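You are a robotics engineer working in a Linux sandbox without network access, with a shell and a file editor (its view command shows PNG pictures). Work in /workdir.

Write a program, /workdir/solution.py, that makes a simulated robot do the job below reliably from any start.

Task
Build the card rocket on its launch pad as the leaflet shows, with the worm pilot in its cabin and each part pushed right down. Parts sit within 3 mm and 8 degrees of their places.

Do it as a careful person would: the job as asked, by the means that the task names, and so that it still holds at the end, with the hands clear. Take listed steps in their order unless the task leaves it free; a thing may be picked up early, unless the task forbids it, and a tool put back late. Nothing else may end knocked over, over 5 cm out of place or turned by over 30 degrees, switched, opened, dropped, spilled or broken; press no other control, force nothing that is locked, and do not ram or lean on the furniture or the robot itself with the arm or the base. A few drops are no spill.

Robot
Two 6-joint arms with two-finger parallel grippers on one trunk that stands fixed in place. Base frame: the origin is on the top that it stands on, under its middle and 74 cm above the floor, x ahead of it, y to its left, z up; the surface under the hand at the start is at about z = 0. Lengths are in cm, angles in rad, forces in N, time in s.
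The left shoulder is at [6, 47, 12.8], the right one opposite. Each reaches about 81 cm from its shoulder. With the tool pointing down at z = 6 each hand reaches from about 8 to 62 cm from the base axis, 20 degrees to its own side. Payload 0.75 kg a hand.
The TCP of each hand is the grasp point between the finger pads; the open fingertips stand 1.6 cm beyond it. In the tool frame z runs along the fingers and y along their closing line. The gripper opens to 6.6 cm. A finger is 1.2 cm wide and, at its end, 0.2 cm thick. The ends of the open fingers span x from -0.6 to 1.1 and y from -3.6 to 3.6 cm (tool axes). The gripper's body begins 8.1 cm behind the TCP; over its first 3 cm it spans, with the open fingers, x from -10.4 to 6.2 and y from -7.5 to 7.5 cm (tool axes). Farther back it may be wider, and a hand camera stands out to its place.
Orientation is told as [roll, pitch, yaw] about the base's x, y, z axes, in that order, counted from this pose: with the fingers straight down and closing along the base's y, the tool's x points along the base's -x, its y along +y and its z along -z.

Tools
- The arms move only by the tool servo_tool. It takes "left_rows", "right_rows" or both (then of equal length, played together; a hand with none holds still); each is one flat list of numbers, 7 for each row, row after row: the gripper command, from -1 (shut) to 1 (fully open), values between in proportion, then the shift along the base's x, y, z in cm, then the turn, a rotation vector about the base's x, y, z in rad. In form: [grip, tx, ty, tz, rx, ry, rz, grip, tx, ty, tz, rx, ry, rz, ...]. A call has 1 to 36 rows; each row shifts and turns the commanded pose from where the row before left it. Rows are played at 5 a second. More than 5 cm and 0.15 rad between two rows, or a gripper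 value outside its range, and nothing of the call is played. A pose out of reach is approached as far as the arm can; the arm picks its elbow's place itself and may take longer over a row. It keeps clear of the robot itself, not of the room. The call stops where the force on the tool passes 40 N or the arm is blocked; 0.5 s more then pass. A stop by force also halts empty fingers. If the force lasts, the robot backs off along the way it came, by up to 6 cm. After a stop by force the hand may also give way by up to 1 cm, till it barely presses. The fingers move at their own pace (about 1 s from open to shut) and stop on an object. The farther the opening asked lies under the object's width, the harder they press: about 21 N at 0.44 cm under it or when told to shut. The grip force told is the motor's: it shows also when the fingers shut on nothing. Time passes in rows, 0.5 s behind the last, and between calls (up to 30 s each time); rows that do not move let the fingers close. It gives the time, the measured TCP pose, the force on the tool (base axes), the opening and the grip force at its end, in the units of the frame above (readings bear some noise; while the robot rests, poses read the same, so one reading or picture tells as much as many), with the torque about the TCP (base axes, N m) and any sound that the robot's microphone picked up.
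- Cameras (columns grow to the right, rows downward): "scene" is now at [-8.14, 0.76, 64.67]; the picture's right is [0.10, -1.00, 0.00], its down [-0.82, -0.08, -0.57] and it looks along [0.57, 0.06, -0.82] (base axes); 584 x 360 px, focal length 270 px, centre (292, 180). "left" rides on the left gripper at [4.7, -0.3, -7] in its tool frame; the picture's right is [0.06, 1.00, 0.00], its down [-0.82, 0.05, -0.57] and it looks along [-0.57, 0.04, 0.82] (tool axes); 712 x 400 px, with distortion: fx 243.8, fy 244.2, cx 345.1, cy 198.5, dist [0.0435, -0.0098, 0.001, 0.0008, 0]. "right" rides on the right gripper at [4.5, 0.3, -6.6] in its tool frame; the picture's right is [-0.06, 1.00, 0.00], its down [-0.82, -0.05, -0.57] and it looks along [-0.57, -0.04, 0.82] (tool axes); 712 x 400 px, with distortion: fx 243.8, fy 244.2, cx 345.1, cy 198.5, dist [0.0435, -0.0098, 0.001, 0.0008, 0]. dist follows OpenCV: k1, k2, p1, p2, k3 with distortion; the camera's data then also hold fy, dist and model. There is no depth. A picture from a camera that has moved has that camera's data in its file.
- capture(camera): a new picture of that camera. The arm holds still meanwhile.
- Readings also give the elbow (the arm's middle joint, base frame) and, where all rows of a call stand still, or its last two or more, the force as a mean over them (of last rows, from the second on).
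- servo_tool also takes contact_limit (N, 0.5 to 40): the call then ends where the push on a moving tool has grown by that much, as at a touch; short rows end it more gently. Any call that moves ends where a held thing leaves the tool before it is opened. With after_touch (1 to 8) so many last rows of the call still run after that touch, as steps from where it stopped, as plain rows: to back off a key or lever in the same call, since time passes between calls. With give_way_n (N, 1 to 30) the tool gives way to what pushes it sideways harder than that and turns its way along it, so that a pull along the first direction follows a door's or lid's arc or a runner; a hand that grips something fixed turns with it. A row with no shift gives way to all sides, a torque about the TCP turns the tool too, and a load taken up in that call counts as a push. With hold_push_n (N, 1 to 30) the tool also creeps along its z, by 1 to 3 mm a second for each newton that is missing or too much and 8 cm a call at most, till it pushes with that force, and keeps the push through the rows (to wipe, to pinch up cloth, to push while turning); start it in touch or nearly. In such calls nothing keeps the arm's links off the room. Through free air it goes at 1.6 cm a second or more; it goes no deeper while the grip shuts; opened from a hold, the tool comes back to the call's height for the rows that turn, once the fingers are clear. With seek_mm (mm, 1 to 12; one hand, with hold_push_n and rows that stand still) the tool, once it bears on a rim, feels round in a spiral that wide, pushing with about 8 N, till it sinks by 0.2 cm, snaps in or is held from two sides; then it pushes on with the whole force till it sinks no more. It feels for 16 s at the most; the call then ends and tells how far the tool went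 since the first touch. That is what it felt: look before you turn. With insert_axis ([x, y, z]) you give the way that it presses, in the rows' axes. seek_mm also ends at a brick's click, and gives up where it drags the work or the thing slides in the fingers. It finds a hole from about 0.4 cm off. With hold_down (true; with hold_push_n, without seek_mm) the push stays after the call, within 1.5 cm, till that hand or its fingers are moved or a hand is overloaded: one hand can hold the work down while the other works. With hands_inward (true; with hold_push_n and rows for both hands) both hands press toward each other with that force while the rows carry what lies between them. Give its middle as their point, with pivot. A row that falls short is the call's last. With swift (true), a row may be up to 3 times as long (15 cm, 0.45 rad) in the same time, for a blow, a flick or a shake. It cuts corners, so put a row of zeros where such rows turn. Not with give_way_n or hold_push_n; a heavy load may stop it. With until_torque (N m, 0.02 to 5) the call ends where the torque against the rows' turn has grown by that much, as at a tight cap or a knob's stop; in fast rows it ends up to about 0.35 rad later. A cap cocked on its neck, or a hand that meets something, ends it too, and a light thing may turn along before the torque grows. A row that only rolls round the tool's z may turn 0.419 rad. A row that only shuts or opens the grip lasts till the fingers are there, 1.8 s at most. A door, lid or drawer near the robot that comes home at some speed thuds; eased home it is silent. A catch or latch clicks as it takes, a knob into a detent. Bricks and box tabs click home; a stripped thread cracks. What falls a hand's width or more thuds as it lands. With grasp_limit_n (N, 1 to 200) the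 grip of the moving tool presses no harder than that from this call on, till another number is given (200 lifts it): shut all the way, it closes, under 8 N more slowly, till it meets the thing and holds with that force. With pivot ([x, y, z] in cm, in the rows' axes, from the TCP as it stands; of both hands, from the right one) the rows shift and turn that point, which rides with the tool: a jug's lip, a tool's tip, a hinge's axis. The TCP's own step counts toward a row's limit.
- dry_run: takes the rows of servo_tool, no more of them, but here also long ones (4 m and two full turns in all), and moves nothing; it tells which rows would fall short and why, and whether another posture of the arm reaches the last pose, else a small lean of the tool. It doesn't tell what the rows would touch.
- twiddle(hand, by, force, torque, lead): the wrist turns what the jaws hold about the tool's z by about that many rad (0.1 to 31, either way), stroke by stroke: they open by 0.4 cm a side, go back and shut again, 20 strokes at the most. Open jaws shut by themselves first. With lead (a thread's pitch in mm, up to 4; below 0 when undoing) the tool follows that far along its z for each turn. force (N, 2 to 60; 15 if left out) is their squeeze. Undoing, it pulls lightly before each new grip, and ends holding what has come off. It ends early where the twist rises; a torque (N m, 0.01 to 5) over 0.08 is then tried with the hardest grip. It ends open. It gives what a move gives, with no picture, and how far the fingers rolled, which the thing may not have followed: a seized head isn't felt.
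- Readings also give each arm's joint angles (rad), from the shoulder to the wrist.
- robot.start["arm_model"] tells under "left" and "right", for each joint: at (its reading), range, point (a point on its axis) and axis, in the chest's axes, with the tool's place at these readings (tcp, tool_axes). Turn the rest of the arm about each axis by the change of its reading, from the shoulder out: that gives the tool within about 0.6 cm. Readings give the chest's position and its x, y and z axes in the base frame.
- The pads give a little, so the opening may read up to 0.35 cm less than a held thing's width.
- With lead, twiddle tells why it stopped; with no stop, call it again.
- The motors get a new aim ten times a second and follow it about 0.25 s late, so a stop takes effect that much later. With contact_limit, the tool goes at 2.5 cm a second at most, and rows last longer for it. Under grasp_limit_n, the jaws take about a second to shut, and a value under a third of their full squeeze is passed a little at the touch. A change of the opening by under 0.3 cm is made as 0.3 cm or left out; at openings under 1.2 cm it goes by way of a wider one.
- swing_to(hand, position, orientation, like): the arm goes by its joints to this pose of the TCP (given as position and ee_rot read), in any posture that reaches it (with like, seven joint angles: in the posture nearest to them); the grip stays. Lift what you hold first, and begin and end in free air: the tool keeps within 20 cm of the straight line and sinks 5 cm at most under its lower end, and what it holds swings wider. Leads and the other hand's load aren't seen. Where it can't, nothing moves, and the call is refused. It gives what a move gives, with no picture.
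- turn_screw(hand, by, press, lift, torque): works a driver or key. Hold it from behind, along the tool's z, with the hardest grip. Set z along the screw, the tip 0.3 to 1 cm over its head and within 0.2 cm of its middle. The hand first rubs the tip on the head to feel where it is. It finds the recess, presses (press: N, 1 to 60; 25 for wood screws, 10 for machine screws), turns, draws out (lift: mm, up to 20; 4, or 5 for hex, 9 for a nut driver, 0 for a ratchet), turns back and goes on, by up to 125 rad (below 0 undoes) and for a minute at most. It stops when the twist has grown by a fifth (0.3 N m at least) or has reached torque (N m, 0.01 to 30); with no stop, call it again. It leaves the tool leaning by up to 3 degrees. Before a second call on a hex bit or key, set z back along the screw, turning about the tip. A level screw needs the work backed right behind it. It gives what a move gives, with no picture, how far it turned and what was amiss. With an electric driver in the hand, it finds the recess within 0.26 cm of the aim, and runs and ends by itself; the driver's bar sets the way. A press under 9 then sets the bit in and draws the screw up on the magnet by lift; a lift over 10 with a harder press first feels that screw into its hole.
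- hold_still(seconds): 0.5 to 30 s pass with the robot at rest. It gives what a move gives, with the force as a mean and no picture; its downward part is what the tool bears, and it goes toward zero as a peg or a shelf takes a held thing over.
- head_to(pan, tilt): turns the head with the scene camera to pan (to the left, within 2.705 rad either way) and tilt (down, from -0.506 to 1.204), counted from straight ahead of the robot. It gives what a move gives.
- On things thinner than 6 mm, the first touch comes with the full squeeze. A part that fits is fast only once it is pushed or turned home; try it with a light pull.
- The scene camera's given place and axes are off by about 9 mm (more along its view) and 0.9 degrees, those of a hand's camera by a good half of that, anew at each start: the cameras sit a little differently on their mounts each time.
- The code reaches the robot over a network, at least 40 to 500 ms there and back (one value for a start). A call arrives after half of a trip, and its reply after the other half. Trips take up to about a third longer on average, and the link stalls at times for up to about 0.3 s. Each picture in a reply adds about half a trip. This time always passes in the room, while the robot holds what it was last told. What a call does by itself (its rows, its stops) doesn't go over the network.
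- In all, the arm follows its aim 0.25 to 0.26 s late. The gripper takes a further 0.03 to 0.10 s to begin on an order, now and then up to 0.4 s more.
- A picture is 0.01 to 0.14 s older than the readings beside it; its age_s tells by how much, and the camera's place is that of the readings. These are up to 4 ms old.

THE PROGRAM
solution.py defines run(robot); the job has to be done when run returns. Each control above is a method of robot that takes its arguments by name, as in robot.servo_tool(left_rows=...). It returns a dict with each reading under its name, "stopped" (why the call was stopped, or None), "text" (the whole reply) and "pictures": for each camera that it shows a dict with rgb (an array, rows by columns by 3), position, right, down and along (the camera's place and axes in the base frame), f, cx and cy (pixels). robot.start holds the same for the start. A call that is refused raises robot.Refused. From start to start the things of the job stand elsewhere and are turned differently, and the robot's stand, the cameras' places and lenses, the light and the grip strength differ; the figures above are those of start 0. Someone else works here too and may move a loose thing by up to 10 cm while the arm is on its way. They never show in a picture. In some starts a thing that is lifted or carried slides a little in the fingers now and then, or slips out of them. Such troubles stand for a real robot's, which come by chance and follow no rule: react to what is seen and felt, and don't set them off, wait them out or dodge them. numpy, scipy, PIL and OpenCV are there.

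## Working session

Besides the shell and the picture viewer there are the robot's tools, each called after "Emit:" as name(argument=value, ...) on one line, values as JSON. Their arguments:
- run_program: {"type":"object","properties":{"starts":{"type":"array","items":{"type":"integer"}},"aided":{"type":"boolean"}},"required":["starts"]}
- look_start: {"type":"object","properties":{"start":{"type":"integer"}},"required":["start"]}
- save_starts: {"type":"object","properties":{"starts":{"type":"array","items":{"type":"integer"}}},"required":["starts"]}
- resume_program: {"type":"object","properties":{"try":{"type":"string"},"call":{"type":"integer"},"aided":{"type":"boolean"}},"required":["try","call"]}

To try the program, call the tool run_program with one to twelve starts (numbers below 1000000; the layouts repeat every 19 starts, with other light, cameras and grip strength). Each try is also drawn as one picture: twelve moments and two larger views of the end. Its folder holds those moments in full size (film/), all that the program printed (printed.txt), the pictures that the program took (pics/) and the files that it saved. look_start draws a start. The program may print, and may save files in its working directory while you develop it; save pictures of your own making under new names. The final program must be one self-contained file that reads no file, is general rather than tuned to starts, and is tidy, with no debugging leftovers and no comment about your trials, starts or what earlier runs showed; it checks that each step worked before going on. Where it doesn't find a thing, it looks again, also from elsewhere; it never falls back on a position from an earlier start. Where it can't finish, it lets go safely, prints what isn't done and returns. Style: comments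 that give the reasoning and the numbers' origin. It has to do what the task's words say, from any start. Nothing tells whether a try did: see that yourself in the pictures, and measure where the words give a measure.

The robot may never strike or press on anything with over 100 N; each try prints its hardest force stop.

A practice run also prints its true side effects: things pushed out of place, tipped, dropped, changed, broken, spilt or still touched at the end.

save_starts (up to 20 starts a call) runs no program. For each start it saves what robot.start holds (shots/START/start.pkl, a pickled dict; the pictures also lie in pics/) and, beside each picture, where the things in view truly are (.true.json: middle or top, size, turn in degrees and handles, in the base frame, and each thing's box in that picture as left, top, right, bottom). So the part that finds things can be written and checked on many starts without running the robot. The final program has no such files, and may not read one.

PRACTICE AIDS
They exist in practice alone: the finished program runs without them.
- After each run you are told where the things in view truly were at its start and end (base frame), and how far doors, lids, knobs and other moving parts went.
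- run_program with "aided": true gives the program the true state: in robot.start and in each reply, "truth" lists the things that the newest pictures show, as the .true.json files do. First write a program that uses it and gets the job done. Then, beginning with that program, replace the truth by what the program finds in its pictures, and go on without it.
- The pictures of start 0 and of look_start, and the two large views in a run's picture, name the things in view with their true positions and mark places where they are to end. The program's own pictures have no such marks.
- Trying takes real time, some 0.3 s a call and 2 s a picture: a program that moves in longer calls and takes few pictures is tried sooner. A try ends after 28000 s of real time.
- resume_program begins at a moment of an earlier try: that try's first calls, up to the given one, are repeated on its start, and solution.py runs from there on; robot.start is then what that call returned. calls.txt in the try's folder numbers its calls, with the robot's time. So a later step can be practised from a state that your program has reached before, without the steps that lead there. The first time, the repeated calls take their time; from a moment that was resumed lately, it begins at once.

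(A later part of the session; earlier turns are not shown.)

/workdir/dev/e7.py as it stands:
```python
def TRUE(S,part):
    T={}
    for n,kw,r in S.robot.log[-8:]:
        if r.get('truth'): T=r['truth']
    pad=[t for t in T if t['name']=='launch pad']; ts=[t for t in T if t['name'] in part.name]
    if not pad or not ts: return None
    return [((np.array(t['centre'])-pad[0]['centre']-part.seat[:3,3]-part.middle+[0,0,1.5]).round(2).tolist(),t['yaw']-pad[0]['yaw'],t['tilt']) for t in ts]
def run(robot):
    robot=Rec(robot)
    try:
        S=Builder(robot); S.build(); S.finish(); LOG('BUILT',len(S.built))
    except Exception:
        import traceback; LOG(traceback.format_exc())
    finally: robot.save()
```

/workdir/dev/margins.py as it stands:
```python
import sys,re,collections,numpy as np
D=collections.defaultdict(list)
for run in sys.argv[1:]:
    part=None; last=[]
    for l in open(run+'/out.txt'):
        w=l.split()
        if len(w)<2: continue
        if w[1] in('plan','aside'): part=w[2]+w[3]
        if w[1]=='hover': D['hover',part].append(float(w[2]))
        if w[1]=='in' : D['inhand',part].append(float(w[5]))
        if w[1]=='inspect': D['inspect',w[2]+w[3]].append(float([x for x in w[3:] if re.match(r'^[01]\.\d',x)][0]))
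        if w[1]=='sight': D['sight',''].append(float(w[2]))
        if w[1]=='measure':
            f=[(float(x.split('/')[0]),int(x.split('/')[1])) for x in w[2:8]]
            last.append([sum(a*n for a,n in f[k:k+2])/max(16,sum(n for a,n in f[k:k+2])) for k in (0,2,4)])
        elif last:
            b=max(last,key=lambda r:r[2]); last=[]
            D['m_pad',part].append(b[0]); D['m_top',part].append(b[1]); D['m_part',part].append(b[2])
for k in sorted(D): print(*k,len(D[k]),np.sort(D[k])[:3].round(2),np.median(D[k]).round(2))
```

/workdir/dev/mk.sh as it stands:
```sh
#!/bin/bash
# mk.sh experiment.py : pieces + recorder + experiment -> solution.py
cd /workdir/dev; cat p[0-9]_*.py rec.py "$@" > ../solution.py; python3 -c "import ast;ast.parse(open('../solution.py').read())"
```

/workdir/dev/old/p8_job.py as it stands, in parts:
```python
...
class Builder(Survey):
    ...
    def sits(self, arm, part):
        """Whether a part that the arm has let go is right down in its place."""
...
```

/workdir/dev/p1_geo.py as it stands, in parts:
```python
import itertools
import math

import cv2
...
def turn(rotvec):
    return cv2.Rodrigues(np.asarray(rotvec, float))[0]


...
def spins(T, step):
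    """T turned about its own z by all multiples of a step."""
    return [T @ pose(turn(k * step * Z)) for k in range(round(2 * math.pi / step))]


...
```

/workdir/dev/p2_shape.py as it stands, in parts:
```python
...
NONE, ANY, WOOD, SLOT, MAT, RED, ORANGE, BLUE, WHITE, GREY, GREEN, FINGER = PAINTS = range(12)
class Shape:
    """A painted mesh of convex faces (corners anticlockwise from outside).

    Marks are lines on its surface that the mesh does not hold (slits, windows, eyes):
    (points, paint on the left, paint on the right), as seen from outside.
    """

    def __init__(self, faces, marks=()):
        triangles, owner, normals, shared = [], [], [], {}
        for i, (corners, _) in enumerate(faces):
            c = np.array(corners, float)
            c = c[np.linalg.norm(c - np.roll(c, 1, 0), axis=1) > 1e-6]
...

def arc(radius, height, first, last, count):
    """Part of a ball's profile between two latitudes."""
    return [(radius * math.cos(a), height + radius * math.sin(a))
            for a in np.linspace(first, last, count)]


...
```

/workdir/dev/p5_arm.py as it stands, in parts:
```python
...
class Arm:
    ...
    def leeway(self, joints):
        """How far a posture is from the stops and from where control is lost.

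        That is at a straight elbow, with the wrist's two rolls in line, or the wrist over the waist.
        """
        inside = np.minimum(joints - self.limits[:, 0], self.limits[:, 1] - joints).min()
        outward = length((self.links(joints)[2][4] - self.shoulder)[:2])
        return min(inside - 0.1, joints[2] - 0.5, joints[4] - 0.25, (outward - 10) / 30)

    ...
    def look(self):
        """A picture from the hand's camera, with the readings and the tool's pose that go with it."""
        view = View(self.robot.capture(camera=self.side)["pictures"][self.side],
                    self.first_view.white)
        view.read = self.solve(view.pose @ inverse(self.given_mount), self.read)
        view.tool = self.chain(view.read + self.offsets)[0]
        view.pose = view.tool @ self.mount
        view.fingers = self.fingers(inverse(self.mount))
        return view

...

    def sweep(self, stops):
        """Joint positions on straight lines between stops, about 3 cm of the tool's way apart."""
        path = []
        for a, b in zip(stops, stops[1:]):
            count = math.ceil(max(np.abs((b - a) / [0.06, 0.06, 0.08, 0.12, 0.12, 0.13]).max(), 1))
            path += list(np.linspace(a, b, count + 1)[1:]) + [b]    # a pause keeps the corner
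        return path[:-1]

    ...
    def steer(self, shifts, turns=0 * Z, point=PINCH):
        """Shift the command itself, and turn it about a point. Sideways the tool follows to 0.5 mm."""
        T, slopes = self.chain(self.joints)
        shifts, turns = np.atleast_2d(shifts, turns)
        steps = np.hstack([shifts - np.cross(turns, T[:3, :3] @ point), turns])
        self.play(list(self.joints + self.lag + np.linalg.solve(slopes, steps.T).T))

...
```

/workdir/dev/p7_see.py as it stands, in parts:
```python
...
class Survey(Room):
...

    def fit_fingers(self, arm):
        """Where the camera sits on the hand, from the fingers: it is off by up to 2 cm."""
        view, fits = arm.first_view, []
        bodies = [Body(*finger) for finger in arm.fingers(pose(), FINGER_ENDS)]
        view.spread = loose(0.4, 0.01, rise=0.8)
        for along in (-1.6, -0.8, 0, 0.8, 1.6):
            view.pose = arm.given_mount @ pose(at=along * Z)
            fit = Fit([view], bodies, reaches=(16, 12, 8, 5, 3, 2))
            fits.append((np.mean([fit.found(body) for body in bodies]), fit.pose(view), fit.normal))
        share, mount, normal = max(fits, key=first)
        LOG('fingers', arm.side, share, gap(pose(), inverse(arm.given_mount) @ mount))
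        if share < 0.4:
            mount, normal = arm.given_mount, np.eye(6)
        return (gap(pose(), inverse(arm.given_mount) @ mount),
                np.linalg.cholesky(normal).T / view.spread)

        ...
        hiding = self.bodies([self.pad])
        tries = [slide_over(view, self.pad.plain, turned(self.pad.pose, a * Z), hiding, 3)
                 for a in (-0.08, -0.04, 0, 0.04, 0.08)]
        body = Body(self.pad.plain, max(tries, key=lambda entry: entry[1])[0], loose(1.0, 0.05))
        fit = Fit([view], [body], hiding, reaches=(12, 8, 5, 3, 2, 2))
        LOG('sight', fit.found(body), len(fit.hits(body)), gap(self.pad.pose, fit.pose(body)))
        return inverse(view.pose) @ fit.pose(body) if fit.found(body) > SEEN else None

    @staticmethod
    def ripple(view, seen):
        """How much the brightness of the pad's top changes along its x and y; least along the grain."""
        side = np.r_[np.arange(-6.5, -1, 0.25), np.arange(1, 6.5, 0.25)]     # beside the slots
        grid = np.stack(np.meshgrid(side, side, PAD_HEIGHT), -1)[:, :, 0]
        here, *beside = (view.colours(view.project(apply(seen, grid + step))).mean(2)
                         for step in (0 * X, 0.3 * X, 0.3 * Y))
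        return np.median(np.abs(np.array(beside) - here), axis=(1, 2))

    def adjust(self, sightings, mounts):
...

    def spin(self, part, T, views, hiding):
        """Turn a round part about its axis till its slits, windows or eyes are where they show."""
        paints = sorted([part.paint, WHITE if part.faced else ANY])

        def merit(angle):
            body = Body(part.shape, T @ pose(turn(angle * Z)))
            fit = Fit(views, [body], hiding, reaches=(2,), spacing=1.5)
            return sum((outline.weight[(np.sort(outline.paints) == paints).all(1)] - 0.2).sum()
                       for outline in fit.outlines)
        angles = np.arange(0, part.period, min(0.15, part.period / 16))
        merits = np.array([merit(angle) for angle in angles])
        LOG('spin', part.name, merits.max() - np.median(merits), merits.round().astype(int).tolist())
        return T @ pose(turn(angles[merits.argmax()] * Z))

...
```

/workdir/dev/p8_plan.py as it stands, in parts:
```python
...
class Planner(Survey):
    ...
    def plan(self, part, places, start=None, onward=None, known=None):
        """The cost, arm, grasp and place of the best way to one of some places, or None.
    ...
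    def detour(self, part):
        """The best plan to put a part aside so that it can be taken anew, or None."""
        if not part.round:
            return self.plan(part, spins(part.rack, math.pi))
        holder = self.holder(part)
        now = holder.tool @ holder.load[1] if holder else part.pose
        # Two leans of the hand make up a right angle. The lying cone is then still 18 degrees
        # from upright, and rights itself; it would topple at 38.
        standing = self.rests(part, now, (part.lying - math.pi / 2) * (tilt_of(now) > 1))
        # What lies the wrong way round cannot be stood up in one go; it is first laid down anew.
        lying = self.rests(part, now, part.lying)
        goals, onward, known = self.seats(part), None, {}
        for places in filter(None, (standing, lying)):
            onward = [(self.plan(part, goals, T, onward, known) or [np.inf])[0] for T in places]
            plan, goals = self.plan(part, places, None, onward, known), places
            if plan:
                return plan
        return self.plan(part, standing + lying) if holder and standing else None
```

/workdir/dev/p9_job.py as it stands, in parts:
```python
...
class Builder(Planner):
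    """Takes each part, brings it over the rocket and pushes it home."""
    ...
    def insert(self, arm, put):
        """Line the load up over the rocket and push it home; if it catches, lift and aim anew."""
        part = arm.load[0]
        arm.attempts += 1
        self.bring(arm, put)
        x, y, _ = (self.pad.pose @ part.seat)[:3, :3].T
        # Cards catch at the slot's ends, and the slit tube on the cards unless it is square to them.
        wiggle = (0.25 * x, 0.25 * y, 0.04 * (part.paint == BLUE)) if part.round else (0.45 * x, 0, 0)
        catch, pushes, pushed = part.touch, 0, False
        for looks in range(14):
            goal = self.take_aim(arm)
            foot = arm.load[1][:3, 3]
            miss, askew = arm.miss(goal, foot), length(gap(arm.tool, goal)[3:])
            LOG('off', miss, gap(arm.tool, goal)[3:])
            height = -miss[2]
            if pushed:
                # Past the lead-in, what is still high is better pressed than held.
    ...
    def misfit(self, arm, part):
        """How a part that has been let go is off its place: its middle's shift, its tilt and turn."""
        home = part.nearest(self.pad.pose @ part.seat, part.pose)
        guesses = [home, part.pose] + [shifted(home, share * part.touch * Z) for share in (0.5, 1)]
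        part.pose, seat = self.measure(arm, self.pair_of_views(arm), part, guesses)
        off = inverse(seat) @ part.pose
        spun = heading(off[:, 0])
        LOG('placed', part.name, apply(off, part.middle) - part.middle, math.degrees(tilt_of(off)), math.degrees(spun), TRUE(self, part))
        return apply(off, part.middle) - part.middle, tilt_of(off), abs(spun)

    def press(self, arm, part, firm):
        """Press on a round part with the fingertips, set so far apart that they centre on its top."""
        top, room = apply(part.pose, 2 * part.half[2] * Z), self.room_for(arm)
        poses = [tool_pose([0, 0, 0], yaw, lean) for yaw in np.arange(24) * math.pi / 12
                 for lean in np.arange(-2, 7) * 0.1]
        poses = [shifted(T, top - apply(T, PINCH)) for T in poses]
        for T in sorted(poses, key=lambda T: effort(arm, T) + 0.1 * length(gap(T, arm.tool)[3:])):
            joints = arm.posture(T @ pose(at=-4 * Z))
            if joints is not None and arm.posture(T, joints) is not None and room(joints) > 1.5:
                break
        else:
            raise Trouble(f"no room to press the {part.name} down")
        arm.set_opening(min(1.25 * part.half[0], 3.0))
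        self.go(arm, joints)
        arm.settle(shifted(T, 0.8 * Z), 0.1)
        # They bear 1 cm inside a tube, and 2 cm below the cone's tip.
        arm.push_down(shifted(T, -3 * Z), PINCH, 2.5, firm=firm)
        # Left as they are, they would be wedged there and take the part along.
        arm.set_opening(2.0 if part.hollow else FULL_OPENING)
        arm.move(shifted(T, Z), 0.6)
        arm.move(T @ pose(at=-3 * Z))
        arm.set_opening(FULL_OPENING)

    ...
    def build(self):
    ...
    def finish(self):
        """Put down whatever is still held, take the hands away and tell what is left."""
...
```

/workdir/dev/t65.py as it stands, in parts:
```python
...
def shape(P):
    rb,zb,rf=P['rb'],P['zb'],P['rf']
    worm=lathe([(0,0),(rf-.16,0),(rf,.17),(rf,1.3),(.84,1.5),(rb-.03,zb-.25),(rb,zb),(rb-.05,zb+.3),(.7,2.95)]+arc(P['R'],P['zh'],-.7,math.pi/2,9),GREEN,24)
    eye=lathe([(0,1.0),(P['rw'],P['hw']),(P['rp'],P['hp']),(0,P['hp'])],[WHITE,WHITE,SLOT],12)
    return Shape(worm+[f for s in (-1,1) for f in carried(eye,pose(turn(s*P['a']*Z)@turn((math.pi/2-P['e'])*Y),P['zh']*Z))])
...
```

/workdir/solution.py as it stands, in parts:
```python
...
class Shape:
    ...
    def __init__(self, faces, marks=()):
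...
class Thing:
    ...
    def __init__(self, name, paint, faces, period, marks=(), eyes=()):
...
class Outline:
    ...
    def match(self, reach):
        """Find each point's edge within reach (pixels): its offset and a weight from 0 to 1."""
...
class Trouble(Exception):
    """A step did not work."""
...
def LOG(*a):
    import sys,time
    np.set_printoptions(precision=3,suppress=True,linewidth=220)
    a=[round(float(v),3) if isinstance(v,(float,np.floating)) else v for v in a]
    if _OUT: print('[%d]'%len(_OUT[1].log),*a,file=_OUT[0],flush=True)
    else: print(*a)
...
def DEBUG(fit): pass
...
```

```bash
cd /workdir/dev; mkdir -p old/ctx7; cp p[0-9]_*.py old/ctx7/; python3 - <<'E'
def sub(f,*pairs):
    s=open(f).read()
    for a,b in pairs:
        assert s.count(a)==1,(f,a,s.count(a)); s=s.replace(a,b)
    open(f,'w').write(s)
sub('p1_geo.py',('import itertools\nimport math\n','''"""Builds the card rocket on its launch pad.

The leaflet's order is: the red fin card into the slot that runs with the pad's grain, the orange
card across it, the slit tube over both, the cabin deck, the worm pilot (facing out along an orange
fin), the cabin tube (its windows over the fins) and the nose cone.

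The parts' lead-ins are 2 mm wide, while the hands and cameras lie centimetres and degrees from
where they are read. So the work goes by sight:

- Fit lays the edges of known shapes on those in the pictures. All poses come from it.
- Survey calibrates both arms and all three cameras on the pad, and finds the parts.
- Planner picks a grasp that suits both a part's resting place and its seat, or else a place to
  put it down and take it anew.
- Builder lines each part up in both hands' pictures, pushes it home and measures how it sits.

A step that fails raises Trouble; the hands then get clear, and the work goes on from a fresh look.
Lengths are in cm, angles in rad, forces in N. A pose is a 4 x 4 matrix, mostly in the base frame.
"""

import itertools
import math
'''))
sub('p2_shape.py',('''def arc(radius, height, first, last, count):''','''def arc(radius, height, low, high, count):'''),('np.linspace(first, last, count)','np.linspace(low, high, count)'),
 ('does not hold (slits, windows, eyes):','does not hold (slits, windows):'))
sub('p5_arm.py',
 ("That is at a straight elbow, with the wrist's two rolls in line, or the wrist over the waist.","That is with the elbow straight, the wrist's two rolls in line or the wrist over the waist."),
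 ('"""A picture from the hand\'s camera, with the readings and the tool\'s pose that go with it."""','"""A picture from the hand\'s camera, with the readings and the tool\'s pose for it."""'),
 ('"""Shift the command itself, and turn it about a point. Sideways the tool follows to 0.5 mm."""','"""Shift the command, and turn it about a point. Sideways the tool follows to 0.5 mm."""'))
sub('p7_see.py',('"""How much the brightness of the pad\'s top changes along its x and y; least along the grain."""','"""How much the pad\'s top changes in brightness along its x and y: least with the grain."""'))
sub('p8_plan.py',('''            return self.plan(part, spins(part.rack, math.pi))''','''            return None if part.rack is None else self.plan(part, spins(part.rack, math.pi))'''))
sub('p9_job.py',
 ('''        # Cards catch at the slot's ends, and the slit tube on the cards unless it is square to them.
        wiggle = (0.25 * x, 0.25 * y, 0.04 * (part.paint == BLUE)) if part.round else (0.45 * x, 0, 0)
''','''        # A card catches at the slot's ends; the slit tube unless it is square to the cards.
        wiggle = 0.25 * x, 0.25 * y, 0.04 * (part.paint == BLUE)
        if not part.round:
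            wiggle = 0.45 * x, 0, 0
'''),
 ('"""How a part that has been let go is off its place: its middle\'s shift, its tilt and turn."""','"""How a part that was let go is off its place: its middle\'s shift, its tilt and turn."""'),
 ('"""Press on a round part with the fingertips, set so far apart that they centre on its top."""','"""Press on a round part with the fingertips, parted so that they centre on its top."""'))
E
cat > final.py <<'E'
def run(robot):
    builder = Builder(robot)
    builder.build()
    builder.finish()
E
cat > fin.py <<'E'
"pieces without their logging -> solution.py (or argv[1]); lints it"
import glob,re,ast,sys,collections
src=''.join(open(f).read().rstrip('\n')+'\n\n\n' for f in sorted(glob.glob('/workdir/dev/p[0-9]_*.py')))+open('/workdir/dev/final.py').read()
src=''.join(l for l in src.splitlines(True) if not re.match(r'\s*(LOG|DEBUG)\(',l) and not l.rstrip().endswith('# dev'))
open(sys.argv[1] if len(sys.argv)>1 else '/workdir/solution.py','w').write(src)
tree=ast.parse(src); print(src.count('\n'),'lines')
for i,l in enumerate(src.split('\n')):
    if len(l)>100 or l!=l.rstrip(): print('long',i+1,l)
used=collections.Counter()
for n in ast.walk(tree):
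    if isinstance(n,ast.Name) and isinstance(n.ctx,ast.Load): used[n.id]+=1
    if isinstance(n,ast.Attribute) and isinstance(n.ctx,ast.Load): used[n.attr]+=1
for n in ast.walk(tree):
    if isinstance(n,(ast.FunctionDef,ast.ClassDef)) and not used[n.name] and n.name not in('__init__','run'): print('unused',n.name)
    if isinstance(n,ast.Attribute) and isinstance(n.ctx,ast.Store) and not used[n.attr]: print('unused attr',n.attr)
    if isinstance(n,ast.FunctionDef):
        L={m.id for m in ast.walk(n) if isinstance(m,ast.Name) and isinstance(m.ctx,ast.Load)}
        for m in ast.walk(n):
            if isinstance(m,ast.Name) and isinstance(m.ctx,ast.Store) and m.id not in L and m.id!='_': print('unused local',n.name,m.id)
        for a in n.args.args+n.args.kwonlyargs:
            if a.arg not in L: print('unused arg',n.name,a.arg)
for n in tree.body:
    if isinstance(n,ast.Assign):
        for m in ast.walk(n):
            if isinstance(m,ast.Name) and isinstance(m.ctx,ast.Store) and not used[m.id]: print('unused global',m.id)
E
grep -n -B1 "^\s*LOG(" p[0-9]_*.py | grep -B0 -A1 ":$" | cut -c1-120 | head -20; python3 fin.py /tmp/final.py
```

```text
p7_see.py-257-        for arm in self.arms:
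p7_see.py:258:            LOG(arm.side, np.degrees(arm.offsets), arm.mount_error)Traceback (most recent call last):
  File "/workdir/dev/fin.py", line 6, in <module>
    tree=ast.parse(src); print(src.count('\n'),'lines')
    return compile(source, filename, mode, flags,
                   _feature_version=feature_version, optimize=optimize)
  File "<unknown>", line 1356
    if np.abs(misses[:, :3]).max() > 0.4:
    ^^
IndentationError: expected an indented block after 'for' statement on line 1355
```

```bash
cd /workdir/dev; python3 - <<'E'
s=open('p7_see.py').read()
s=s.replace('''        for arm in self.arms:
            LOG(arm.side, np.degrees(arm.offsets), arm.mount_error)
''','''        LOG('offsets', *[np.degrees(arm.offsets) for arm in self.arms])
''')
open('p7_see.py','w').write(s)
E
python3 fin.py /tmp/final.py
```

```text
1910 lines
unused arg sweep self
unused arg fit_fingers self
unused arg spin self
```

```bash
cd /workdir/dev; python3 - <<'E'
def sub(f,*pairs):
    s=open(f).read()
    for a,b in pairs:
        assert s.count(a)==1,(f,a,s.count(a)); s=s.replace(a,b)
    open(f,'w').write(s)
sub('p5_arm.py',("    def sweep(self, stops):","    @staticmethod\n    def sweep(stops):"))
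sub('p7_see.py',("    def fit_fingers(self, arm):","    @staticmethod\n    def fit_fingers(arm):"),("    def spin(self, part, T, views, hiding):","    @staticmethod\n    def spin(part, T, views, hiding):"))
E
python3 fin.py; cp ../solution.py old/final_030.py
```

```text
1913 lines
```

Emit:
run_program(starts=[3800,3802,3805,3807,3808,3809,3811,3812,3814,3817])

```text
start 3800: the program ran to its end; ended at 531 s after 420 calls; force stops 0; side effects: none; picture: runs/030_start3800/film.png
truly, at the start (base frame, cm): launch pad middle [33.6, -0.2, 2.4], turned -89.0 degrees; fin card middle [20.0, 7.6, 3.6], turned -89.0 degrees; fin card middle [20.3, -8.4, 3.6], turned -89.0 degrees; slit tube middle [29.0, 25.3, 4.0], turned 72.0 degrees; cabin deck middle [43.2, -14.9, 2.7], turned -12.0 degrees; worm pilot middle [23.5, -16.3, 3.4], turned -116.0 degrees; cabin tube middle [37.4, 16.4, 4.1], turned 19.0 degrees; nose cone middle [32.4, -21.4, 4.2], turned -157.0 degrees; rocket project board middle [41.1, -0.1, 1.2], turned -89.0 degrees; rocket leaflet middle [57.0, 0.2, 14.2], turned -89.0 degrees
truly, at the end (base frame, cm): launch pad middle [33.6, -0.2, 2.4], turned -89.0 degrees; fin card middle [33.7, -0.2, 5.4], turned -89.0 degrees; fin card middle [33.6, -0.2, 5.4], turned -179.0 degrees; slit tube middle [33.7, -0.2, 8.4], turned 91.0 degrees; cabin deck middle [33.6, -0.2, 12.3], turned 19.0 degrees; worm pilot middle [33.6, -0.2, 15.5], turned -88.0 degrees; cabin tube middle [33.6, -0.2, 16.2], turned 0.0 degrees; nose cone middle [33.6, -0.3, 21.5], turned -127.0 degrees; blue tape gun middle [31.4, 67.7, 2.9], turned 5.0 degrees; rocket project board middle [41.1, -0.1, 1.2], turned -89.0 degrees
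The rocket is built.

start 3802: the program ran to its end; ended at 583 s after 458 calls; force stops 0; side effects: none; picture: runs/030_start3802/film.png
truly, at the start (base frame, cm): launch pad middle [38.7, -2.5, 2.4], turned -90.0 degrees; fin card middle [25.2, 5.5, 3.6], turned -90.0 degrees; fin card middle [25.2, -10.5, 3.6], turned -90.0 degrees; slit tube middle [32.5, 25.0, 3.6], turned 55.0 degrees; cabin deck middle [25.6, -26.6, 2.3], turned -163.0 degrees; worm pilot middle [32.4, -21.0, 3.4], turned 100.0 degrees; cabin tube middle [41.9, 14.9, 4.1], turned -101.0 degrees; nose cone middle [38.6, -23.8, 4.2], turned 101.0 degrees; rocket project board middle [46.2, -2.5, 1.2], turned -90.0 degrees; rocket leaflet middle [62.1, -2.5, 14.2], turned -90.0 degrees
truly, at the end (base frame, cm): launch pad middle [38.8, -2.4, 2.4], turned -91.0 degrees; fin card middle [38.8, -2.3, 5.4], turned -91.0 degrees; fin card middle [38.8, -2.4, 5.4], turned 179.0 degrees; slit tube middle [38.8, -2.4, 8.4], turned -1.0 degrees; cabin deck middle [38.8, -2.3, 12.3], turned -36.0 degrees; worm pilot middle [38.8, -2.3, 15.5], turned -91.0 degrees; cabin tube middle [38.8, -2.3, 16.2], turned -91.0 degrees; nose cone middle [38.8, -2.3, 21.5], turned 133.0 degrees; blue tape gun middle [31.4, 67.7, 2.9], turned 5.0 degrees; rocket project board middle [46.2, -2.5, 1.2], turned -90.0 degrees
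The rocket is built.

start 3805: the program ran to its end; ended at 552 s after 437 calls; force stops 0; side effects: none; picture: runs/030_start3805/film.png
truly, at the start (base frame, cm): launch pad middle [37.5, -2.3, 2.4], turned 160.0 degrees; fin card middle [24.2, 9.4, 3.6], turned -96.0 degrees; fin card middle [22.6, -6.5, 3.6], turned -96.0 degrees; slit tube middle [46.0, 21.9, 4.5], turned 55.0 degrees; cabin deck middle [21.5, -17.3, 2.7], turned -79.0 degrees; worm pilot middle [32.6, -16.5, 3.4], turned -76.0 degrees; cabin tube middle [24.5, 21.4, 4.1], turned -114.0 degrees; nose cone middle [42.3, -20.7, 4.2], turned 144.0 degrees; rocket project board middle [44.3, -0.6, 1.2], turned -96.0 degrees; rocket leaflet middle [60.1, -2.1, 14.2], turned -96.0 degrees
truly, at the end (base frame, cm): launch pad middle [37.6, -2.3, 2.4], turned 161.0 degrees; fin card middle [37.6, -2.4, 5.4], turned -19.0 degrees; fin card middle [37.6, -2.4, 5.4], turned -109.0 degrees; slit tube middle [37.5, -2.4, 8.4], turned 71.0 degrees; cabin deck middle [37.6, -2.4, 12.3], turned -90.0 degrees; worm pilot middle [37.5, -2.4, 15.5], turned -18.0 degrees; cabin tube middle [37.5, -2.4, 16.2], turned -110.0 degrees; nose cone middle [37.5, -2.4, 21.5], turned 162.0 degrees; blue tape gun middle [31.3, 67.7, 2.9], turned 5.0 degrees; rocket project board middle [44.3, -0.6, 1.2], turned -96.0 degrees
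The rocket is built.

start 3807: the program ran to its end; ended at 605 s after 421 calls; force stops 0; side effects: none; picture: runs/030_start3807/film.png
truly, at the start (base frame, cm): launch pad middle [28.7, -7.5, 2.4], turned -90.0 degrees; fin card middle [15.2, 0.5, 3.6], turned -90.0 degrees; fin card middle [15.2, -15.5, 3.6], turned -90.0 degrees; slit tube middle [39.1, 18.7, 3.6], turned 3.0 degrees; cabin deck middle [30.3, -32.3, 2.2], turned 78.0 degrees; worm pilot middle [17.5, -25.9, 3.4], turned 116.0 degrees; cabin tube middle [15.9, 14.7, 4.1], turned -176.0 degrees; nose cone middle [28.2, -24.5, 4.2], turned -90.0 degrees; rocket project board middle [36.2, -7.5, 1.2], turned -90.0 degrees; rocket leaflet middle [52.1, -7.5, 14.2], turned -90.0 degrees
truly, at the end (base frame, cm): launch pad middle [28.7, -7.4, 2.4], turned -91.0 degrees; fin card middle [28.8, -7.4, 5.4], turned -91.0 degrees; fin card middle [28.8, -7.4, 5.4], turned 179.0 degrees; slit tube middle [28.7, -7.4, 8.4], turned -1.0 degrees; cabin deck middle [28.7, -7.5, 12.3], turned -161.0 degrees; worm pilot middle [28.7, -7.5, 15.5], turned -92.0 degrees; cabin tube middle [28.8, -7.5, 16.2], turned 179.0 degrees; nose cone middle [28.7, -7.4, 21.5], turned -91.0 degrees; rocket project board middle [36.2, -7.5, 1.2], turned -90.0 degrees; blue tape gun middle [21.4, 62.7, 2.9], turned 5.0 degrees; rocket leaflet middle [52.1, -7.5, 14.2], turned -90.0 degrees
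The rocket is built.

start 3808: the program ran to its end; ended at 729 s after 454 calls; force stops 0; side effects: none; picture: runs/030_start3808/film.png
truly, at the start (base frame, cm): launch pad middle [26.0, -1.2, 2.4], turned -92.0 degrees; fin card middle [12.8, 7.3, 3.6], turned -92.0 degrees; fin card middle [12.3, -8.7, 3.6], turned -92.0 degrees; slit tube middle [31.8, 13.6, 4.5], turned 74.0 degrees; cabin deck middle [34.0, -19.8, 2.7], turned 102.0 degrees; worm pilot middle [16.7, -26.4, 1.1], turned -11.0 degrees; cabin tube middle [26.5, 24.0, 3.7], turned 51.0 degrees; nose cone middle [17.2, -16.6, 4.2], turned -153.0 degrees; rocket leaflet middle [49.4, -2.0, 14.2], turned -92.0 degrees; rocket project board middle [33.5, -1.4, 1.2], turned -92.0 degrees
truly, at the end (base frame, cm): launch pad middle [26.1, -1.5, 2.4], turned -92.0 degrees; fin card middle [26.1, -1.4, 5.4], turned -92.0 degrees; fin card middle [26.1, -1.4, 5.4], turned 178.0 degrees; slit tube middle [26.1, -1.4, 8.4], turned 88.0 degrees; cabin deck middle [26.2, -1.3, 12.3], turned 133.0 degrees; worm pilot middle [26.2, -1.4, 15.5], turned -92.0 degrees; cabin tube middle [26.2, -1.3, 16.2], turned -2.0 degrees; nose cone middle [26.2, -1.4, 21.5], turned 177.0 degrees; rocket project board middle [33.5, -1.4, 1.2], turned -92.0 degrees; rocket leaflet middle [49.4, -2.0, 14.2], turned -92.0 degrees; blue tape gun middle [21.4, 67.7, 2.9], turned 5.0 degrees
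The rocket is built.

start 3809: the program ran to its end; ended at 645 s after 476 calls; force stops 0; side effects: none; picture: runs/030_start3809/film.png
truly, at the start (base frame, cm): launch pad middle [31.9, -7.8, 2.4], turned -95.0 degrees; fin card middle [19.1, 1.3, 3.6], turned -95.0 degrees; fin card middle [17.8, -14.7, 3.6], turned -95.0 degrees; slit tube middle [26.7, 12.8, 4.5], turned 53.0 degrees; cabin deck middle [16.6, -26.6, 2.7], turned -114.0 degrees; worm pilot middle [25.2, -32.9, 1.1], turned 175.0 degrees; cabin tube middle [37.5, 12.3, 4.1], turned 5.0 degrees; nose cone middle [34.7, -24.6, 4.2], turned 0.0 degrees; rocket project board middle [39.4, -8.4, 1.2], turned -95.0 degrees; rocket leaflet middle [55.2, -9.6, 14.2], turned -95.0 degrees
truly, at the end (base frame, cm): launch pad middle [31.9, -7.8, 2.4], turned -95.0 degrees; fin card middle [32.0, -7.7, 5.4], turned -94.0 degrees; fin card middle [32.0, -7.8, 5.4], turned 175.0 degrees; slit tube middle [31.9, -7.8, 8.4], turned 86.0 degrees; cabin deck middle [32.0, -7.8, 12.3], turned 179.0 degrees; worm pilot middle [32.0, -7.8, 15.5], turned -93.0 degrees; cabin tube middle [32.0, -7.8, 16.2], turned -6.0 degrees; nose cone middle [31.9, -7.9, 21.5], turned -1.0 degrees; rocket project board middle [39.4, -8.4, 1.2], turned -95.0 degrees; blue tape gun middle [26.4, 62.7, 2.9], turned 5.0 degrees; rocket leaflet middle [55.2, -9.6, 14.2], turned -95.0 degrees
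The rocket is built.

start 3811: the program ran to its end; ended at 592 s after 434 calls; force stops 0; side effects: none; picture: runs/030_start3811/film.png
truly, at the start (base frame, cm): launch pad middle [35.3, -0.1, 2.4], turned -81.0 degrees; fin card middle [20.8, 5.8, 3.6], turned -81.0 degrees; fin card middle [23.2, -10.1, 3.6], turned -81.0 degrees; slit tube middle [32.4, 25.4, 4.0], turned -177.0 degrees; cabin deck middle [46.4, -21.5, 2.7], turned 20.0 degrees; worm pilot middle [30.4, -23.7, 3.4], turned 37.0 degrees; cabin tube middle [19.9, 20.7, 4.1], turned 63.0 degrees; nose cone middle [23.1, -22.6, 4.2], turned -18.0 degrees; rocket project board middle [42.7, 1.0, 1.2], turned -81.0 degrees; rocket leaflet middle [58.4, 3.5, 14.2], turned -81.0 degrees
truly, at the end (base frame, cm): launch pad middle [35.3, -0.1, 2.4], turned -81.0 degrees; fin card middle [35.4, -0.1, 5.4], turned -81.0 degrees; fin card middle [35.3, -0.1, 5.4], turned -171.0 degrees; slit tube middle [35.4, -0.1, 8.4], turned -81.0 degrees; cabin deck middle [35.3, -0.1, 12.3], turned 52.0 degrees; worm pilot middle [35.3, -0.1, 15.5], turned -81.0 degrees; cabin tube middle [35.3, -0.1, 16.2], turned 98.0 degrees; nose cone middle [35.3, -0.2, 21.5], turned -21.0 degrees; blue tape gun middle [31.4, 67.7, 2.9], turned 5.0 degrees; rocket project board middle [42.8, 1.0, 1.2], turned -81.0 degrees
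The rocket is built.

start 3812: the program ran to its end; ended at 682 s after 447 calls; force stops 0; side effects: none; picture: runs/030_start3812/film.png
truly, at the start (base frame, cm): launch pad middle [33.4, -1.3, 2.4], turned -81.0 degrees; fin card middle [18.8, 4.5, 3.6], turned -81.0 degrees; fin card middle [21.2, -11.3, 3.6], turned -81.0 degrees; slit tube middle [26.2, 20.0, 4.5], turned -144.0 degrees; cabin deck middle [42.4, -24.6, 2.3], turned 99.0 degrees; worm pilot middle [33.7, -16.1, 3.4], turned -175.0 degrees; cabin tube middle [27.4, 12.3, 4.1], turned -167.0 degrees; nose cone middle [34.0, -21.5, 4.2], turned 15.0 degrees; rocket project board middle [40.8, -0.2, 1.2], turned -81.0 degrees; rocket leaflet middle [56.4, 2.2, 14.2], turned -81.0 degrees
truly, at the end (base frame, cm): launch pad middle [33.4, -1.3, 2.4], turned -81.0 degrees; fin card middle [33.4, -1.2, 5.4], turned -81.0 degrees; fin card middle [33.4, -1.3, 5.4], turned -171.0 degrees; slit tube middle [33.4, -1.3, 8.4], turned -171.0 degrees; cabin deck middle [33.4, -1.3, 12.3], turned -141.0 degrees; worm pilot middle [33.3, -1.2, 15.5], turned -81.0 degrees; cabin tube middle [33.4, -1.2, 16.2], turned -171.0 degrees; nose cone middle [33.3, -1.2, 21.5], turned 45.0 degrees; blue tape gun middle [31.4, 67.7, 2.9], turned 5.0 degrees; rocket project board middle [40.8, -0.2, 1.2], turned -81.0 degrees
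The rocket is built.

start 3814: the program ran to its end; ended at 626 s after 459 calls; force stops 0; side effects: none; picture: runs/030_start3814/film.png
truly, at the start (base frame, cm): launch pad middle [28.4, 0.0, 2.4], turned -87.0 degrees; fin card middle [14.5, 7.4, 3.6], turned -87.0 degrees; fin card middle [15.3, -8.6, 3.6], turned -87.0 degrees; slit tube middle [18.1, 18.7, 4.5], turned -171.0 degrees; cabin deck middle [36.7, -19.1, 2.7], turned 91.0 degrees; worm pilot middle [18.4, -21.0, 3.4], turned 41.0 degrees; cabin tube middle [31.2, 20.2, 4.1], turned -176.0 degrees; nose cone middle [3.7, -16.6, 2.0], turned 31.0 degrees; rocket leaflet middle [51.7, 1.1, 14.2], turned -87.0 degrees; rocket project board middle [35.9, 0.4, 1.2], turned -87.0 degrees
truly, at the end (base frame, cm): launch pad middle [28.4, 0.0, 2.4], turned -87.0 degrees; fin card middle [28.4, -0.1, 5.4], turned -87.0 degrees; fin card middle [28.4, -0.1, 5.4], turned -177.0 degrees; slit tube middle [28.4, -0.1, 8.4], turned -177.0 degrees; cabin deck middle [28.4, -0.1, 12.3], turned 122.0 degrees; worm pilot middle [28.4, -0.1, 15.5], turned -86.0 degrees; cabin tube middle [28.4, -0.1, 16.2], turned -178.0 degrees; nose cone middle [28.3, -0.1, 21.5], turned 80.0 degrees; rocket project board middle [35.9, 0.4, 1.2], turned -87.0 degrees; blue tape gun middle [21.4, 67.7, 2.9], turned 5.0 degrees; rocket leaflet middle [51.7, 1.1, 14.2], turned -87.0 degrees
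The rocket is built.

start 3817: the program ran to its end; ended at 668 s after 514 calls; force stops 0; side effects: none; picture: runs/030_start3817/film.png
truly, at the start (base frame, cm): launch pad middle [34.9, 3.4, 2.4], turned 117.0 degrees; fin card middle [20.5, 9.0, 3.6], turned -92.0 degrees; fin card middle [19.9, -7.0, 3.6], turned -92.0 degrees; slit tube middle [32.3, 26.2, 4.0], turned -55.0 degrees; cabin deck middle [18.9, -19.1, 2.7], turned 128.0 degrees; worm pilot middle [30.8, -13.1, 3.4], turned 159.0 degrees; cabin tube middle [40.5, 18.8, 4.1], turned 29.0 degrees; nose cone middle [28.3, -24.3, 3.7], turned -84.0 degrees; rocket project board middle [41.2, 0.3, 1.2], turned -92.0 degrees; rocket leaflet middle [57.1, -0.3, 14.2], turned -92.0 degrees
truly, at the end (base frame, cm): launch pad middle [34.9, 3.3, 2.4], turned 117.0 degrees; fin card middle [34.9, 3.4, 5.4], turned -63.0 degrees; fin card middle [34.9, 3.3, 5.4], turned -153.0 degrees; slit tube middle [34.9, 3.3, 8.4], turned -154.0 degrees; cabin deck middle [34.9, 3.4, 12.3], turned 127.0 degrees; cabin tube middle [34.9, 3.4, 16.2], turned 27.0 degrees; nose cone middle [34.9, 3.4, 21.5], turned -49.0 degrees; blue tape gun middle [26.4, 67.7, 2.9], turned 5.0 degrees; rocket project board middle [41.2, 0.3, 1.2], turned -92.0 degrees
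Setback: the right arm cannot reach that far.
The rocket is built.
```

View /workdir/runs/030_start3817/film.png

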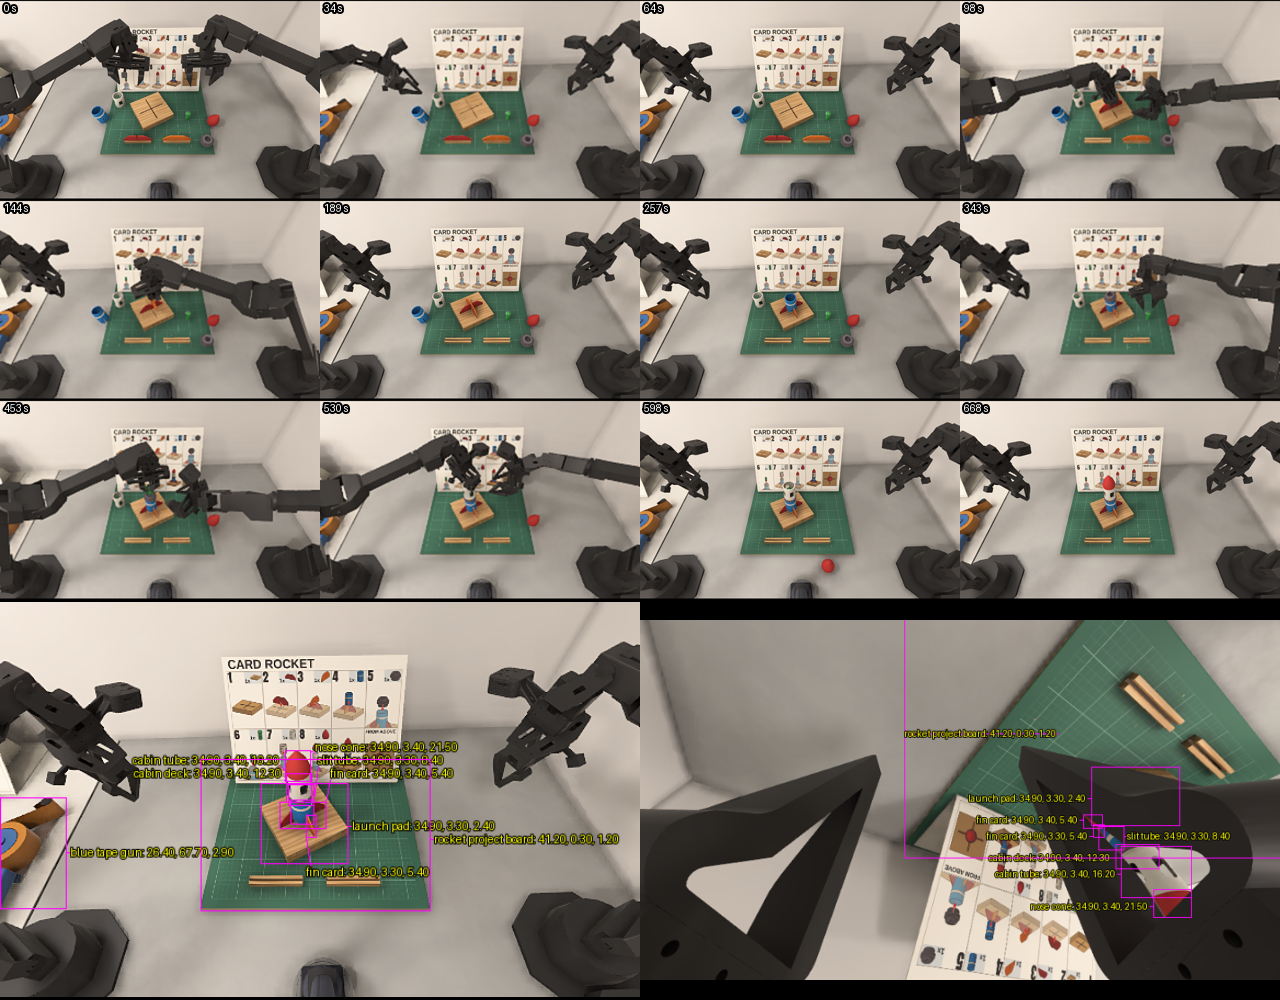

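```bash
cd /workdir/runs/030_start3817; ls; ls film; ls pics | tr '\n' ' ' | tail -c 1500; head -5 calls.txt; cat printed.txt | head
```

```text
calls.txt
film
film.png
pics
printed.txt
solution.py
00_0s.png
01_34s.png
02_64s.png
03_98s.png
04_144s.png
05_189s.png
06_257s.png
07_343s.png
08_453s.png
09_530s.png
10_598s.png
11_668s.png
t.json 334_right.png 335_left.json 335_left.png 345_right.json 345_right.png 346_left.json 346_left.png 355_scene.json 355_scene.png 358_left.json 358_left.png 361_left.json 361_left.png 363_left.json 363_left.png 365_left.json 365_left.png 369_left.json 369_left.png 379_left.json 379_left.png 381_left.json 381_left.png 384_left.json 384_left.png 385_right.json 385_right.png 390_left.json 390_left.png 391_right.json 391_right.png 403_left.json 403_left.png 404_right.json 404_right.png 407_left.json 407_left.png 408_right.json 408_right.png 411_scene.json 411_scene.png 414_left.json 414_left.png 416_left.json 416_left.png 419_left.json 419_left.png 430_left.json 430_left.png 433_left.json 433_left.png 436_left.json 436_left.png 437_right.json 437_right.png 446_left.json 446_left.png 447_right.json 447_right.png 464_left.json 464_left.png 465_right.json 465_right.png 468_left.json 468_left.png 469_right.json 469_right.png 472_scene.json 472_scene.png 475_right.json 475_right.png 477_right.json 477_right.png 480_right.json 480_right.png 488_right.json 488_right.png 491_right.json 491_right.png 506_scene.json 506_scene.png 509_right.json 509_right.png 511_right.json 511_right.png 515_left.json 515_left.png 530_left.json 530_left.png 532_left.json 532_left.png 535_left.json 535_left.png 536_right.json 536_right.png 540_left.json 540_left.png 541_right.json 541_right.png 551_left.json 551_left.png 552_right.json 552_right.png 555_left.json 555_left.png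 556_right.json 556_right.png 1 3.9 s servo_tool
2 6.5 s servo_tool
3 6.6 s capture
4 12.1 s servo_tool
5 12.2 s capture
Setback: the right arm cannot reach that far.
The rocket is built.
```

```bash
cd /workdir/runs/030_start3817; python3 - <<'E'
import cv2,numpy as np
ims=[cv2.imread('pics/%s.png'%n) for n in ('408_right','407_left','447_right','469_right','556_right','555_left')]
cv2.imwrite('/workdir/v/a.png',np.vstack([np.hstack(ims[k:k+2]) for k in (0,2,4)]))
E
cat calls.txt | sed -n '425,475p' | tr '\n' ';'
```

```text
425 541.8 s servo_tool;426 541.8 s capture;427 542.0 s capture;428 546.0 s servo_tool;429 548.8 s servo_tool;430 548.9 s capture;431 550.2 s servo_tool;432 553.2 s servo_tool;433 553.3 s capture;434 557.7 s servo_tool;435 557.8 s capture;436 567.1 s servo_tool;437 568.0 s servo_tool;438 568.1 s capture;439 569.5 s servo_tool;440 570.6 s servo_tool;441 571.4 s servo_tool;442 572.2 s servo_tool;443 573.0 s servo_tool;444 575.4 s servo_tool;445 576.9 s servo_tool;446 577.0 s capture;447 581.4 s servo_tool;448 581.5 s capture;449 582.8 s servo_tool;450 583.5 s servo_tool;451 584.3 s servo_tool;452 585.1 s servo_tool;453 585.9 s servo_tool;454 586.7 s servo_tool;455 587.5 s servo_tool;456 588.2 s servo_tool;457 589.0 s servo_tool;458 589.8 s servo_tool;459 590.6 s servo_tool;460 592.0 s servo_tool;461 594.0 s servo_tool;462 597.8 s servo_tool;463 597.9 s capture;464 599.1 s servo_tool;465 604.1 s servo_tool;466 604.2 s capture;467 608.7 s servo_tool;468 608.7 s capture;469 613.5 s servo_tool;470 614.7 s servo_tool;471 619.1 s servo_tool;472 619.2 s capture;473 620.4 s servo_tool;474 621.3 s servo_tool;475 622.1 s servo_tool;
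```

View /workdir/v/a.png

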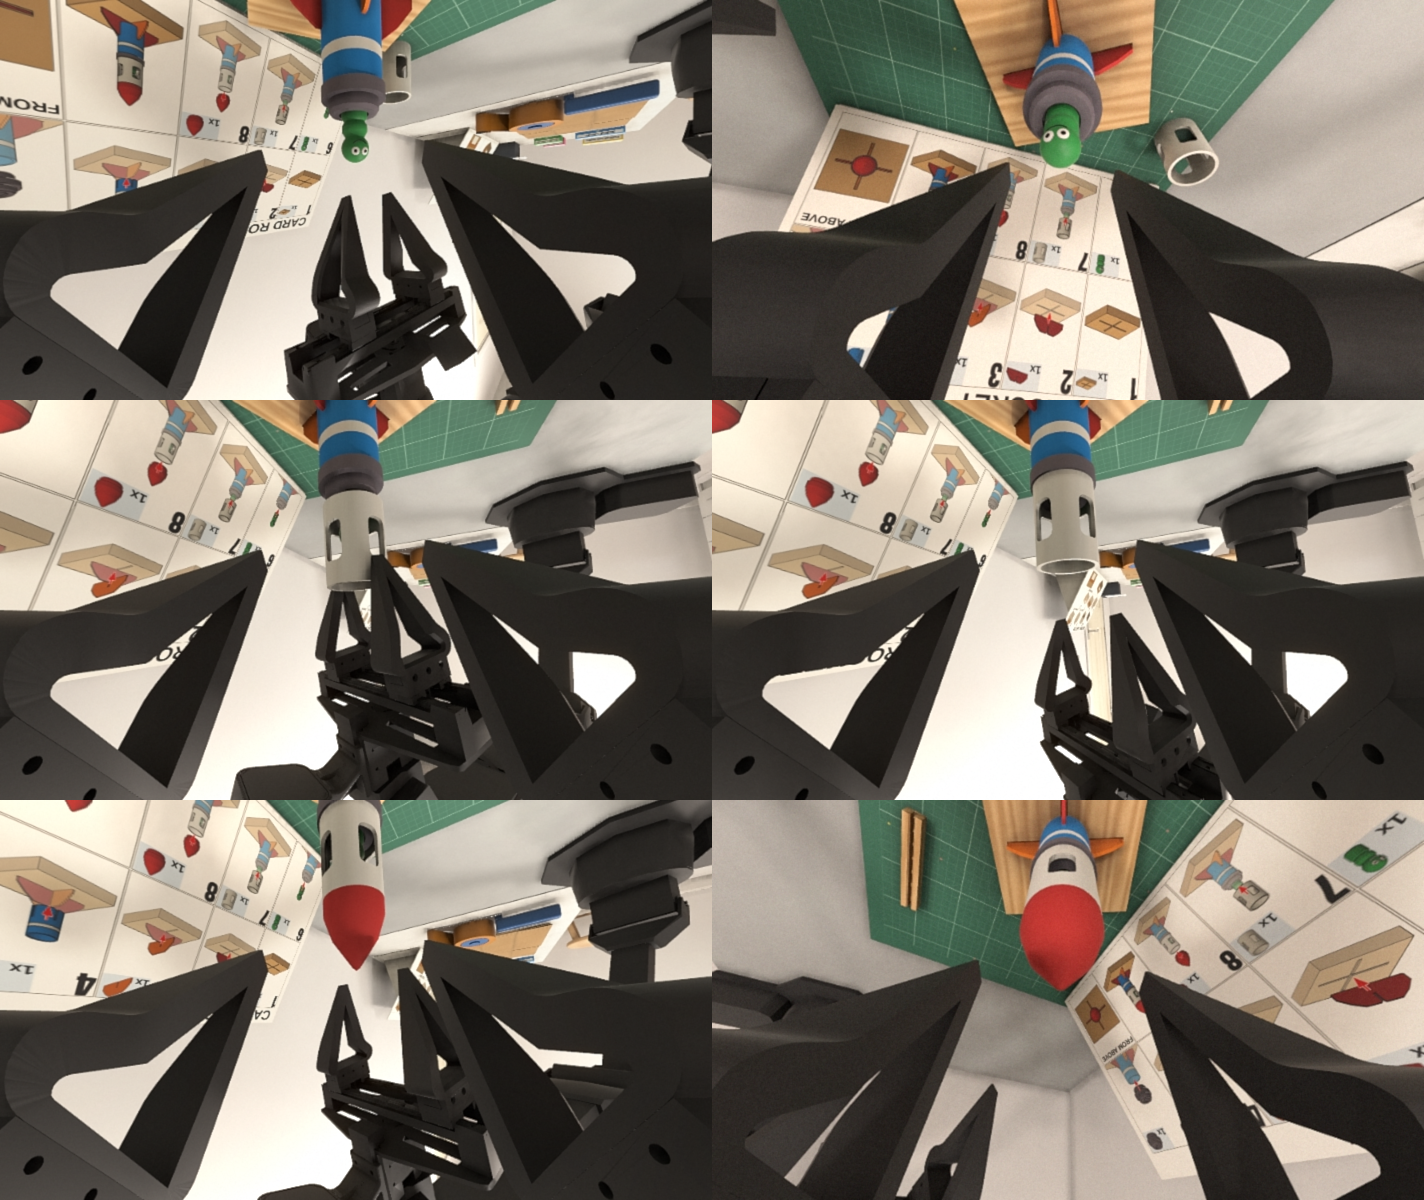

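```bash
cd /workdir/runs/030_start3817; python3 - <<'E'
import cv2,numpy as np
def crop(n,x0,y0,x1,y1,g=0.6):
    im=cv2.imread(n)[y0:y1,x0:x1]; im=((im/255.)**g*255).astype(np.uint8); return cv2.resize(im,(450,600),interpolation=cv2.INTER_CUBIC)
a=crop('pics/556_right.png',290,0,425,180)[::-1,::-1]; b=crop('pics/468_left.png',260,40,440,280)[::-1,::-1]
f=cv2.imread('film/11_668s.png'); print(f.shape); h,w=f.shape[:2]
c=crop('film/11_668s.png',int(w*.42),int(h*.38),int(w*.52),int(h*.6))
cv2.imwrite('/workdir/v/a.png',np.hstack([a,b,c]))
E
```

```text
(400, 640, 3)
```

View /workdir/v/a.png

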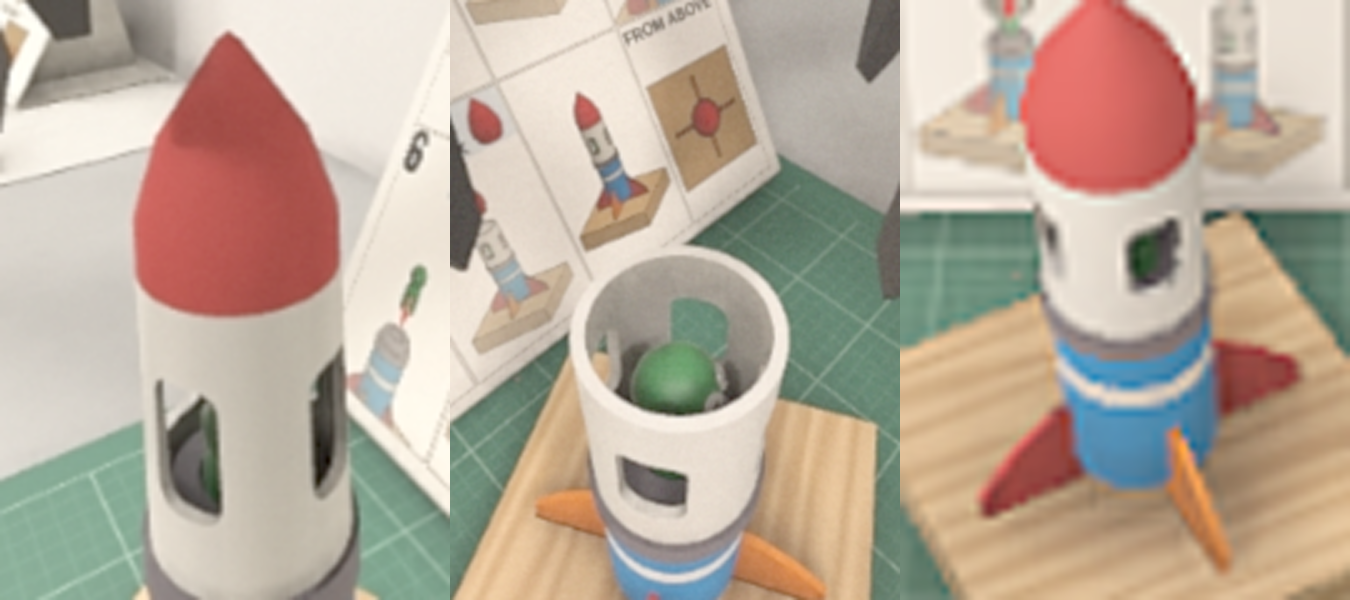

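```bash
cd /workdir/dev
cat >> e7.py <<'E'
def _tinit(self,*a):
    import traceback
    Exception.__init__(self,*a); LOG('  raised in',' > '.join(f.name for f in traceback.extract_stack()[-6:-1]))
Trouble.__init__=_tinit
E
./mk.sh e7.py
```

```text
(no output)
```

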